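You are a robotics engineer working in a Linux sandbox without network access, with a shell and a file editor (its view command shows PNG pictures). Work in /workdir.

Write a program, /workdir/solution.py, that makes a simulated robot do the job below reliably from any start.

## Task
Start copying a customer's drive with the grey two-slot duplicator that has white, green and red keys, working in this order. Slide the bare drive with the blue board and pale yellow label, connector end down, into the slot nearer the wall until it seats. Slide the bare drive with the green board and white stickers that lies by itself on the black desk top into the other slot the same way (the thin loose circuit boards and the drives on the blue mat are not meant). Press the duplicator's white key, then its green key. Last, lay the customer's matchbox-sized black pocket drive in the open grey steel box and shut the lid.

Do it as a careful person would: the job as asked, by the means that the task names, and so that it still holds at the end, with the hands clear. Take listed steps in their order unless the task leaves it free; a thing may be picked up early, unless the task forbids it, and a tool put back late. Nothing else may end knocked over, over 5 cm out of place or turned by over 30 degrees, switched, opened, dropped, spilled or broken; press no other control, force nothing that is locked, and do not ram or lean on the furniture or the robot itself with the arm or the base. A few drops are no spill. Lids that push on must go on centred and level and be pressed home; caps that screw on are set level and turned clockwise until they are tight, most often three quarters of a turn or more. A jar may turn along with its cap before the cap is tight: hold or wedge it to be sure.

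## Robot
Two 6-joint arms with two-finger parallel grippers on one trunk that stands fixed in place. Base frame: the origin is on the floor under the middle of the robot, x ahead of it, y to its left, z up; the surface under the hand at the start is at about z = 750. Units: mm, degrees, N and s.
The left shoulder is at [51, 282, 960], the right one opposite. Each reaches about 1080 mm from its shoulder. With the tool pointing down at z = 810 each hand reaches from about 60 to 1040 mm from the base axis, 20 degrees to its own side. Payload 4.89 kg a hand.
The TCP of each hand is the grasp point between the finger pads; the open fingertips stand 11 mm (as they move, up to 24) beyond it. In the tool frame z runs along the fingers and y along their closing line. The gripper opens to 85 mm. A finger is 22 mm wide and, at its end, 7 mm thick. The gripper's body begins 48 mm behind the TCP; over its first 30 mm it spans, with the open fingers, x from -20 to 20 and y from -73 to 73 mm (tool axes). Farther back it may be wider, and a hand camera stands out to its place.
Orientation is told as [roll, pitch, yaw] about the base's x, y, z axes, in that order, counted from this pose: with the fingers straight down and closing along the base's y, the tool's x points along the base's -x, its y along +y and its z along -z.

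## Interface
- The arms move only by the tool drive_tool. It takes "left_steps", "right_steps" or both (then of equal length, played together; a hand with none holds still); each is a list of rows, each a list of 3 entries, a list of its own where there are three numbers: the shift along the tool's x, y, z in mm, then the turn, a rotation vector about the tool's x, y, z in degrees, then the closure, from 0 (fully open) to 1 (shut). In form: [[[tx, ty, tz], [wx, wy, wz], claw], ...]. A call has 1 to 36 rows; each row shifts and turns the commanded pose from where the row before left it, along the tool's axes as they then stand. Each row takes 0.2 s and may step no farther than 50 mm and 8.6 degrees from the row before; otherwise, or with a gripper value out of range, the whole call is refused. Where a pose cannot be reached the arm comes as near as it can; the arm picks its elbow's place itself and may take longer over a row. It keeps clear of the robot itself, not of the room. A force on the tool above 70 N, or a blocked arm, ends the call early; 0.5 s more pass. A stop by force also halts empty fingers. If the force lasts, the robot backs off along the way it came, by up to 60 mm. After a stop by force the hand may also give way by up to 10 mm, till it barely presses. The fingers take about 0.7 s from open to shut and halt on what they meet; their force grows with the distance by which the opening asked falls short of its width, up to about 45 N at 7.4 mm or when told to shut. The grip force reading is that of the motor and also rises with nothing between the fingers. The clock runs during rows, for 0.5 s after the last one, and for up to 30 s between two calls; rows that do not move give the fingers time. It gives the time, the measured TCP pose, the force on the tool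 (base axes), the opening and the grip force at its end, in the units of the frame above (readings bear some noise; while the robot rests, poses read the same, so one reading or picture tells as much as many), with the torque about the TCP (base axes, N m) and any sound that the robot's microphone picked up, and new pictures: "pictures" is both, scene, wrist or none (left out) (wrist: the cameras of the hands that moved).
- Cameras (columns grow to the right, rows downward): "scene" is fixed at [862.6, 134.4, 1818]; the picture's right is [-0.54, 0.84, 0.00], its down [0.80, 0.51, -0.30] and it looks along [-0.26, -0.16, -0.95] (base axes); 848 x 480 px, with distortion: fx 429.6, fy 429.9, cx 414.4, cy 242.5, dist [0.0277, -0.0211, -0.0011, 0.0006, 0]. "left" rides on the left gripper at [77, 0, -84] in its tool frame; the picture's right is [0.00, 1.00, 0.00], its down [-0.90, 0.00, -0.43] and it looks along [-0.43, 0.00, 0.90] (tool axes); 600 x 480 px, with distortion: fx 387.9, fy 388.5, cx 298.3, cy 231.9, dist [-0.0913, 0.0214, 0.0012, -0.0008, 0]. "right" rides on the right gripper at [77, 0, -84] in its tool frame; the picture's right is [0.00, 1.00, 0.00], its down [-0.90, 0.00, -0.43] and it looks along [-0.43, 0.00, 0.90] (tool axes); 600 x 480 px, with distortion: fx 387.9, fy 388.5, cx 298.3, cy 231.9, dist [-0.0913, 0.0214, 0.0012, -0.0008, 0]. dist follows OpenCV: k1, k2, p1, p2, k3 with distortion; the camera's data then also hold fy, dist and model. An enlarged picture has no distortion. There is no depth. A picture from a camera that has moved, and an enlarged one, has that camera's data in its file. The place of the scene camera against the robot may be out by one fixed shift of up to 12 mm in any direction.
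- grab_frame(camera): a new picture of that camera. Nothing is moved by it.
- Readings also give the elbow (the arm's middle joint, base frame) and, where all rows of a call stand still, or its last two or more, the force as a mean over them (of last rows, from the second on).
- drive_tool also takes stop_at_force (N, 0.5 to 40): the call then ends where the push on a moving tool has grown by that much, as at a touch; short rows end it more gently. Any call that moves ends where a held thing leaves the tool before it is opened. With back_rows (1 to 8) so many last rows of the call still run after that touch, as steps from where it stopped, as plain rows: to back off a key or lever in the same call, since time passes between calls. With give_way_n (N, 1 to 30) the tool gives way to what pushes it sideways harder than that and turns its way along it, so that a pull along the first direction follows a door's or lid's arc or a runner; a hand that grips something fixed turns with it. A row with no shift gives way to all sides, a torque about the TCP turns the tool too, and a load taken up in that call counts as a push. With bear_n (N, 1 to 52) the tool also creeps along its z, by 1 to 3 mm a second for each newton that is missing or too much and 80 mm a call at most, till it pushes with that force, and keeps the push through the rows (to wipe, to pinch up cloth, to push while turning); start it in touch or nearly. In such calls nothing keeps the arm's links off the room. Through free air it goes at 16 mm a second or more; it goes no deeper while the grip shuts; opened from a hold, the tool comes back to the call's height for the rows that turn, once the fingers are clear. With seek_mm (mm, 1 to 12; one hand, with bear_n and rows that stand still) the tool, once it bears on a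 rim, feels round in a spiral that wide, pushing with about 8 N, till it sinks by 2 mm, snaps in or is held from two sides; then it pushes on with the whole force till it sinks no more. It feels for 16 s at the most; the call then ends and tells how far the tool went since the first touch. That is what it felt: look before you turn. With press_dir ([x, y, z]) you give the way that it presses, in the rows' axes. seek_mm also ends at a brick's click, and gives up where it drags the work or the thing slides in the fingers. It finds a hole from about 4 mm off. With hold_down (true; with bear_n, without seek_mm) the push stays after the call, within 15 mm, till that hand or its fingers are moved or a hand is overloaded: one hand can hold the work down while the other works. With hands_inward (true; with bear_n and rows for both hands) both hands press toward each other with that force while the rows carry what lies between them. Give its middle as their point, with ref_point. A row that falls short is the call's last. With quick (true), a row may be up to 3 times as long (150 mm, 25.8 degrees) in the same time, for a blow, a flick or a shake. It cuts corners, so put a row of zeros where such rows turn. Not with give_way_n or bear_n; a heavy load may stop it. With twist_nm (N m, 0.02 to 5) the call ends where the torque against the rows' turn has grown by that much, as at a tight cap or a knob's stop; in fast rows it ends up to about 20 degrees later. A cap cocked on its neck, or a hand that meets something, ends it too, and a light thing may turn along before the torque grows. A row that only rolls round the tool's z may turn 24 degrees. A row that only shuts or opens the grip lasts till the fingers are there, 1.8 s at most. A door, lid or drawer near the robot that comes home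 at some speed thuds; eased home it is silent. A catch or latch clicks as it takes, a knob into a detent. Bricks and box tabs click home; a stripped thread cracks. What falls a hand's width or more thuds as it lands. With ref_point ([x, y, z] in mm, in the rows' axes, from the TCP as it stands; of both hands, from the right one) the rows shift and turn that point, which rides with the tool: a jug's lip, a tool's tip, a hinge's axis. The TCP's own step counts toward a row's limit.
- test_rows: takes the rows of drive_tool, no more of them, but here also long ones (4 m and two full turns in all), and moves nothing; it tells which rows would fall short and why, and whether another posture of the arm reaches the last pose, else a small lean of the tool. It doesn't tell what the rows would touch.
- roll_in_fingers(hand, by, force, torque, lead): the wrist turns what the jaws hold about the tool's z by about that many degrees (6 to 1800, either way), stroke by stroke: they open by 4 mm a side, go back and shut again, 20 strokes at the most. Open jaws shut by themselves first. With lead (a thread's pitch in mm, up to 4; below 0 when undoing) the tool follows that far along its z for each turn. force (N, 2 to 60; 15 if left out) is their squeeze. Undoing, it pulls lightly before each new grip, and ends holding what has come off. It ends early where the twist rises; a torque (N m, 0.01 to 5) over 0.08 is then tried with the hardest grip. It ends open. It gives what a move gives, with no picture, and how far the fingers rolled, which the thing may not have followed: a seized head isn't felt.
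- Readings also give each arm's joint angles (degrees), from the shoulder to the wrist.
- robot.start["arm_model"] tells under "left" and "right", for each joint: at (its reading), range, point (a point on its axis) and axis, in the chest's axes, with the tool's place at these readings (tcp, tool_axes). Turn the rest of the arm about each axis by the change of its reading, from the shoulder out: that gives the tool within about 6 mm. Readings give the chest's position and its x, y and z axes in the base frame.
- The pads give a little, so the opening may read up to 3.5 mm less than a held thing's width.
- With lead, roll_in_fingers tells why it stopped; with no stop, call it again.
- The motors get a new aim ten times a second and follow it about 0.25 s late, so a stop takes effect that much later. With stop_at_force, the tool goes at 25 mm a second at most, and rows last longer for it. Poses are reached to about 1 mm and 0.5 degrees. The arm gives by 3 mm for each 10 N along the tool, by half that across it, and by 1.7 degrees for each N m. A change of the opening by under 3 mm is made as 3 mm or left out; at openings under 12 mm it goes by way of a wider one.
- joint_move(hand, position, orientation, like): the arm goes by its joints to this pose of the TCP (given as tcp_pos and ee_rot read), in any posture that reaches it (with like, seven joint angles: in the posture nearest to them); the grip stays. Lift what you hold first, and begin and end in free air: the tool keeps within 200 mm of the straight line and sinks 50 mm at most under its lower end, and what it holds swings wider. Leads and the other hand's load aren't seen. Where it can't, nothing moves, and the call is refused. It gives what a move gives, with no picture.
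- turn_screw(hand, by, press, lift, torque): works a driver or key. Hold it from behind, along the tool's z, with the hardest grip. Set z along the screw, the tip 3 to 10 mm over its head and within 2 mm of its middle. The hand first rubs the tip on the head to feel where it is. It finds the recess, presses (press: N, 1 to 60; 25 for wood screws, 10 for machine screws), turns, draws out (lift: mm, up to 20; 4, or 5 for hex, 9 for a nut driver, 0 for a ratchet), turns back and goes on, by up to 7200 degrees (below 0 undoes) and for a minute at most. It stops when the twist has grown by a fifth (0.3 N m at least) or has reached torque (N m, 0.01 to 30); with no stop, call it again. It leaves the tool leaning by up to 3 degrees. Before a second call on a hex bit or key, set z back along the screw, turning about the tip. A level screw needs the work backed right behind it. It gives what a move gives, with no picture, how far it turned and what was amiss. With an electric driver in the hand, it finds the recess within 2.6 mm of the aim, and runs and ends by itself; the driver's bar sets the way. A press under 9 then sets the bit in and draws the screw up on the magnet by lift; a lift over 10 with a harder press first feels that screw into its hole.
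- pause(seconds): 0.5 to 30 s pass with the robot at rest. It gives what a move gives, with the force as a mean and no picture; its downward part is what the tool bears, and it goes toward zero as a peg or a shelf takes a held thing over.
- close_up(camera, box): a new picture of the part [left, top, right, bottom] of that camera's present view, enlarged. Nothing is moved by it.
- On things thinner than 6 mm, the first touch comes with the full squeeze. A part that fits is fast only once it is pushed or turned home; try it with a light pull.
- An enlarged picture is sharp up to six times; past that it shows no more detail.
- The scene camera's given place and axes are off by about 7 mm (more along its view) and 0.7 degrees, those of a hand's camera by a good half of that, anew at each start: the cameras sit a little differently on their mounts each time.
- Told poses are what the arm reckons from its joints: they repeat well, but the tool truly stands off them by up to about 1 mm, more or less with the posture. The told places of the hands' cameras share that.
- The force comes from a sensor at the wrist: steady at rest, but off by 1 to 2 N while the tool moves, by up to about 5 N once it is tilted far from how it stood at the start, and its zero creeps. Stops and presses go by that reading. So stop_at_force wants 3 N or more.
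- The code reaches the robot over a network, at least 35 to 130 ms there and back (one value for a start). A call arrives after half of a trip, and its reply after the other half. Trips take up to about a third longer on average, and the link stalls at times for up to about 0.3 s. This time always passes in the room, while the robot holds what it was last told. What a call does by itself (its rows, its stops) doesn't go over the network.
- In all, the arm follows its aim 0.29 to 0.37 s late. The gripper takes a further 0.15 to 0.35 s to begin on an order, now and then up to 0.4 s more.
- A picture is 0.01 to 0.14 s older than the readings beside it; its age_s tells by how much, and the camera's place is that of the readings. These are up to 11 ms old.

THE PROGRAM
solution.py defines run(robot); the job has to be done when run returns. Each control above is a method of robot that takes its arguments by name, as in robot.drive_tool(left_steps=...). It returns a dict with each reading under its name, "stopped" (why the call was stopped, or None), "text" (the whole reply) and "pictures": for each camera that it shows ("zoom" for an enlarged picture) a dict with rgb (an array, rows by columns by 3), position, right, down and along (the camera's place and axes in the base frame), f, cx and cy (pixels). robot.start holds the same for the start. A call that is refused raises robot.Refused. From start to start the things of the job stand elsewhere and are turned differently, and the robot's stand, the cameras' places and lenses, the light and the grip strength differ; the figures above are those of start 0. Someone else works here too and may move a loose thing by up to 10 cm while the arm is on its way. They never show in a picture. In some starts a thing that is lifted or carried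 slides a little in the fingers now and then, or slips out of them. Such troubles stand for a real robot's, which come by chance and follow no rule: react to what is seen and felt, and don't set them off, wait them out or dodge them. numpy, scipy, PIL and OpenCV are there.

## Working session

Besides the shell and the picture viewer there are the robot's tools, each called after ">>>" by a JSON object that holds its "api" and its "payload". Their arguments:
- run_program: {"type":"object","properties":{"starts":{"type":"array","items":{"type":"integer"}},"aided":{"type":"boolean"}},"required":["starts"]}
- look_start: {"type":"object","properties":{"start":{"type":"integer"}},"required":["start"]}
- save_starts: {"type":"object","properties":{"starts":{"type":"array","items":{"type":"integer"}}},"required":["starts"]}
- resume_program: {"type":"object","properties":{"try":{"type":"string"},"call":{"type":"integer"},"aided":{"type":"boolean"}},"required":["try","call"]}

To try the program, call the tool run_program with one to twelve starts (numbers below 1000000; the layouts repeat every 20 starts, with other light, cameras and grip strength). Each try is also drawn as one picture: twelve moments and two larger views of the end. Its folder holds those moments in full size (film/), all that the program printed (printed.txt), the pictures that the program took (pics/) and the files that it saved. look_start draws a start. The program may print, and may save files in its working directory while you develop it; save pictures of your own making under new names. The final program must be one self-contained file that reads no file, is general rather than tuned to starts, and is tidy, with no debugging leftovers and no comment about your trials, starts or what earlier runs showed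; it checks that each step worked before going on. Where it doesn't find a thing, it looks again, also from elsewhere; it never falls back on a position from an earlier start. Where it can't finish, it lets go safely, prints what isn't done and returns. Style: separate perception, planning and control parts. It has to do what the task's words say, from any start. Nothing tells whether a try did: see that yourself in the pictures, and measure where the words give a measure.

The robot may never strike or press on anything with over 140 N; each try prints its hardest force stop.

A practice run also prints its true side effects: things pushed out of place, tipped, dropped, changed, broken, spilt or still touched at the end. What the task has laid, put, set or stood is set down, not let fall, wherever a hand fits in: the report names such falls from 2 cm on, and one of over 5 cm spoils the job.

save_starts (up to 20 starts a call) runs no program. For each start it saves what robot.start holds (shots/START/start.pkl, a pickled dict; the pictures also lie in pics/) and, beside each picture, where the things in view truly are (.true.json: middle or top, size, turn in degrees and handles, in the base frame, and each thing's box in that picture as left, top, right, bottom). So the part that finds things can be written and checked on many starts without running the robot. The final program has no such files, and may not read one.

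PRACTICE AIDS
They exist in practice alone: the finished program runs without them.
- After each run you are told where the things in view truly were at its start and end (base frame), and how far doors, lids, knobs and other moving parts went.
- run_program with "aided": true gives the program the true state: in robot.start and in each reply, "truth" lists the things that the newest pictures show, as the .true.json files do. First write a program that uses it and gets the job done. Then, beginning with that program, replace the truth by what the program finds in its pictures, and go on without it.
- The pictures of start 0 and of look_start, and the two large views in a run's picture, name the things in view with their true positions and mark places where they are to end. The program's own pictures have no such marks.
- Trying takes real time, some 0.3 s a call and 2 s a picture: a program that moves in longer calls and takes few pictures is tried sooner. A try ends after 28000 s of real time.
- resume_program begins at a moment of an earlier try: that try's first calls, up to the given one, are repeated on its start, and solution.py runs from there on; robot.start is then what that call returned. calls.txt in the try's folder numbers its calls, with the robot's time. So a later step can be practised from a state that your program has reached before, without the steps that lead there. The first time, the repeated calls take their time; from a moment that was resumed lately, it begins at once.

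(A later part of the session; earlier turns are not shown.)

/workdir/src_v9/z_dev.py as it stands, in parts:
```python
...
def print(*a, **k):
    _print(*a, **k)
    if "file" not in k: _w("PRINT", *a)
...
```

View /workdir/pics/fin_dup.png

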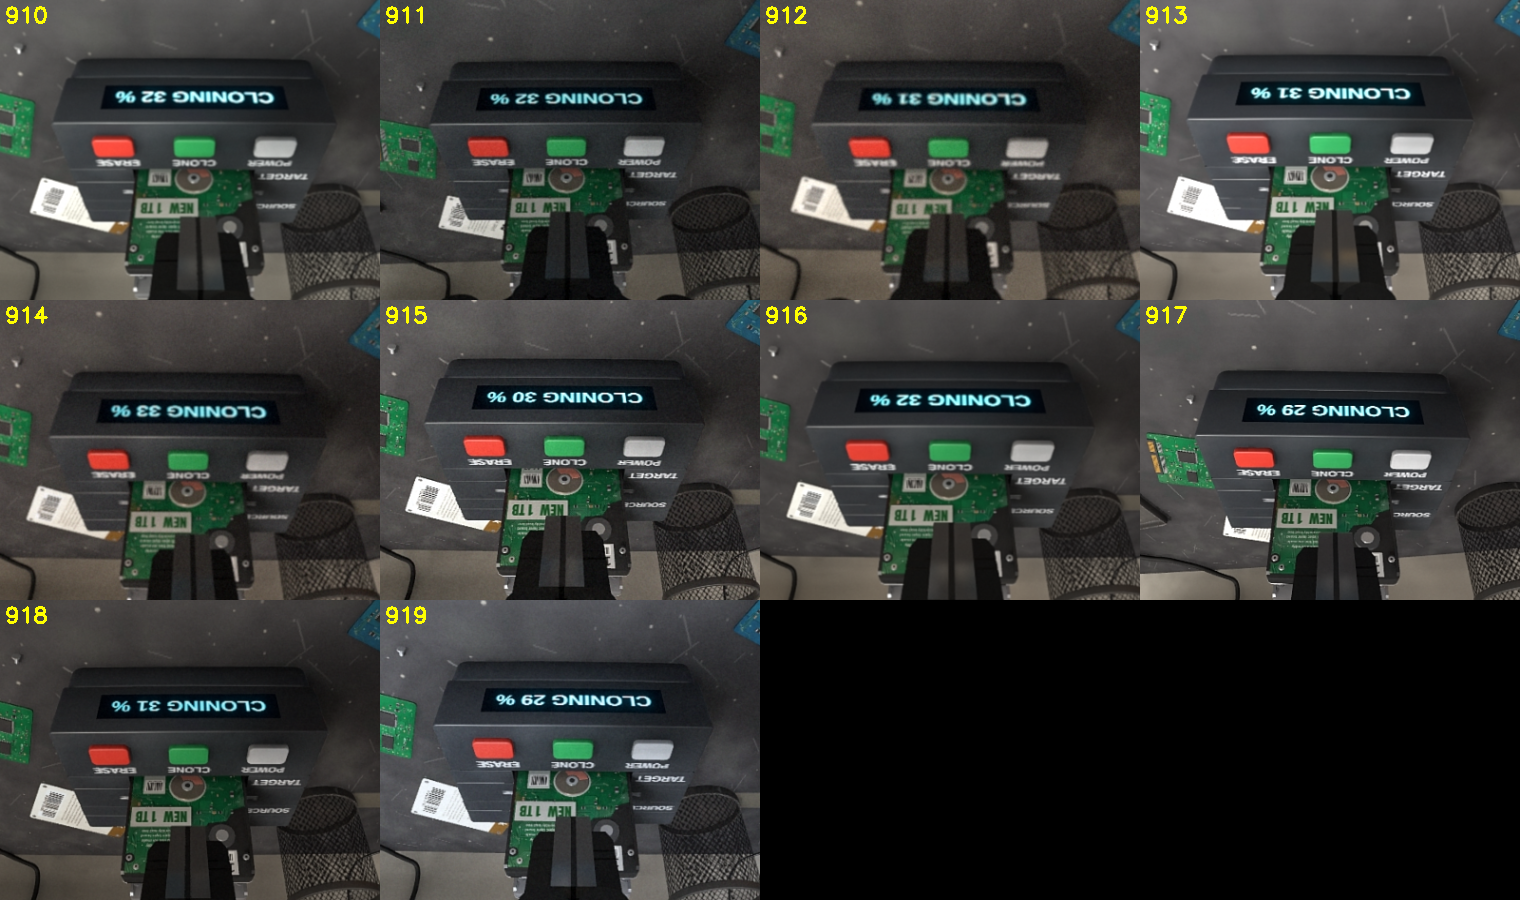

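View /workdir/pics/fin_box.png

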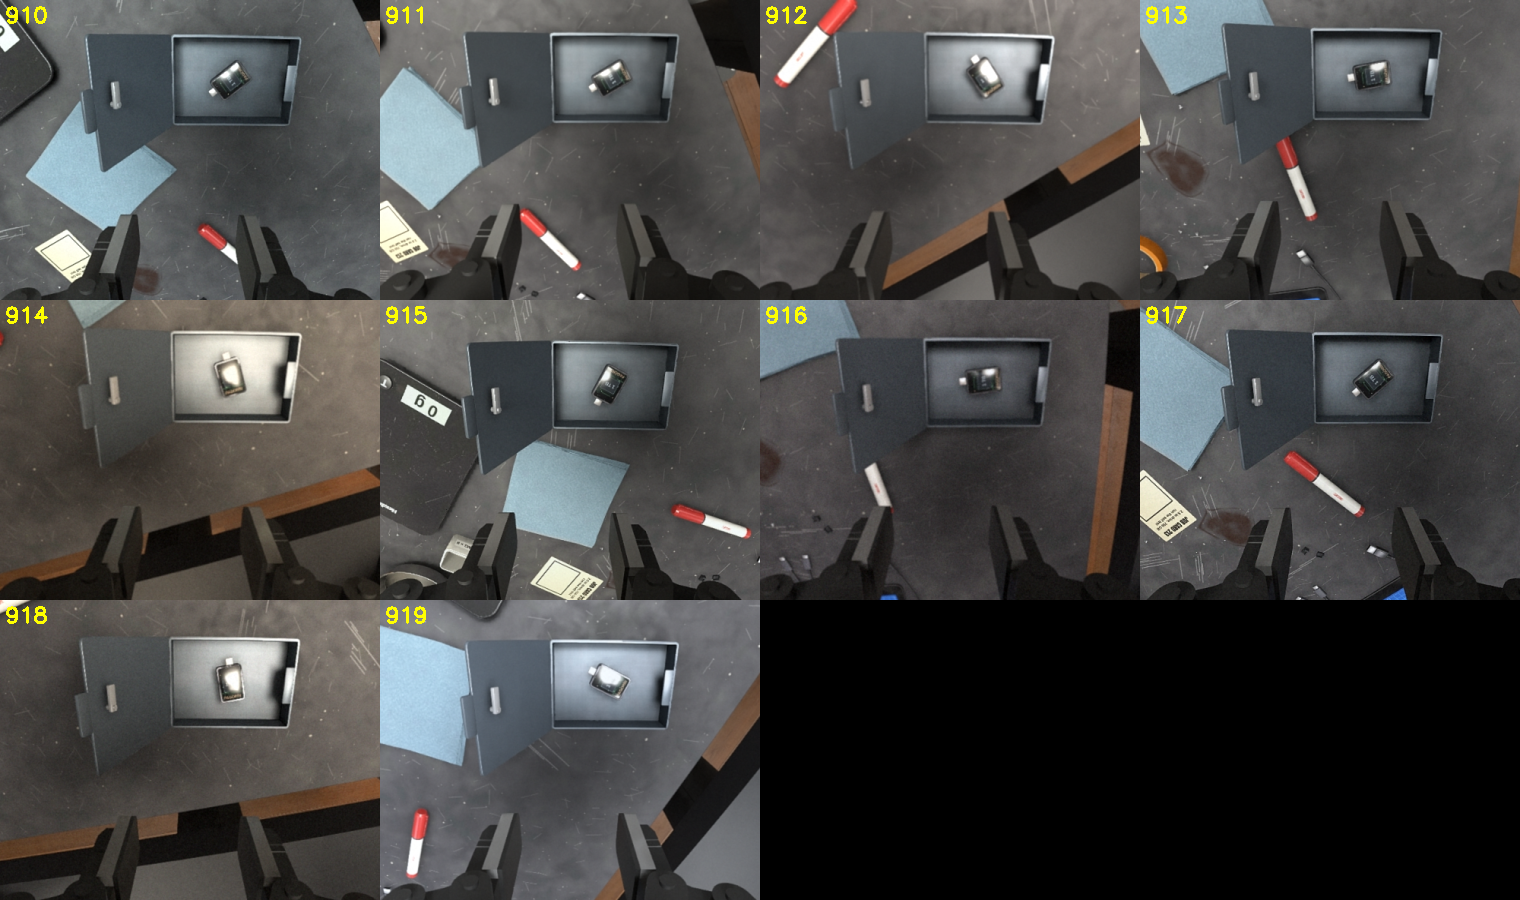

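```bash
cd /workdir && cmp solution.py dev/final_v9.py && echo same && python3 -c "import ast;ast.parse(open('solution.py').read());print('parses')" && wc -l solution.py && grep -nE "truth|open\(|pickle|imwrite|np\.load|np\.save|\.save\(" solution.py | head -20; grep -nE "^(import|from) " solution.py
```

```text
same
parses
1744 solution.py
5:import itertools
6:from collections import namedtuple
7:from contextlib import suppress
9:import cv2
10:import numpy as np
11:from scipy.optimize import least_squares, minimize
12:from scipy.spatial.transform import Rotation
```

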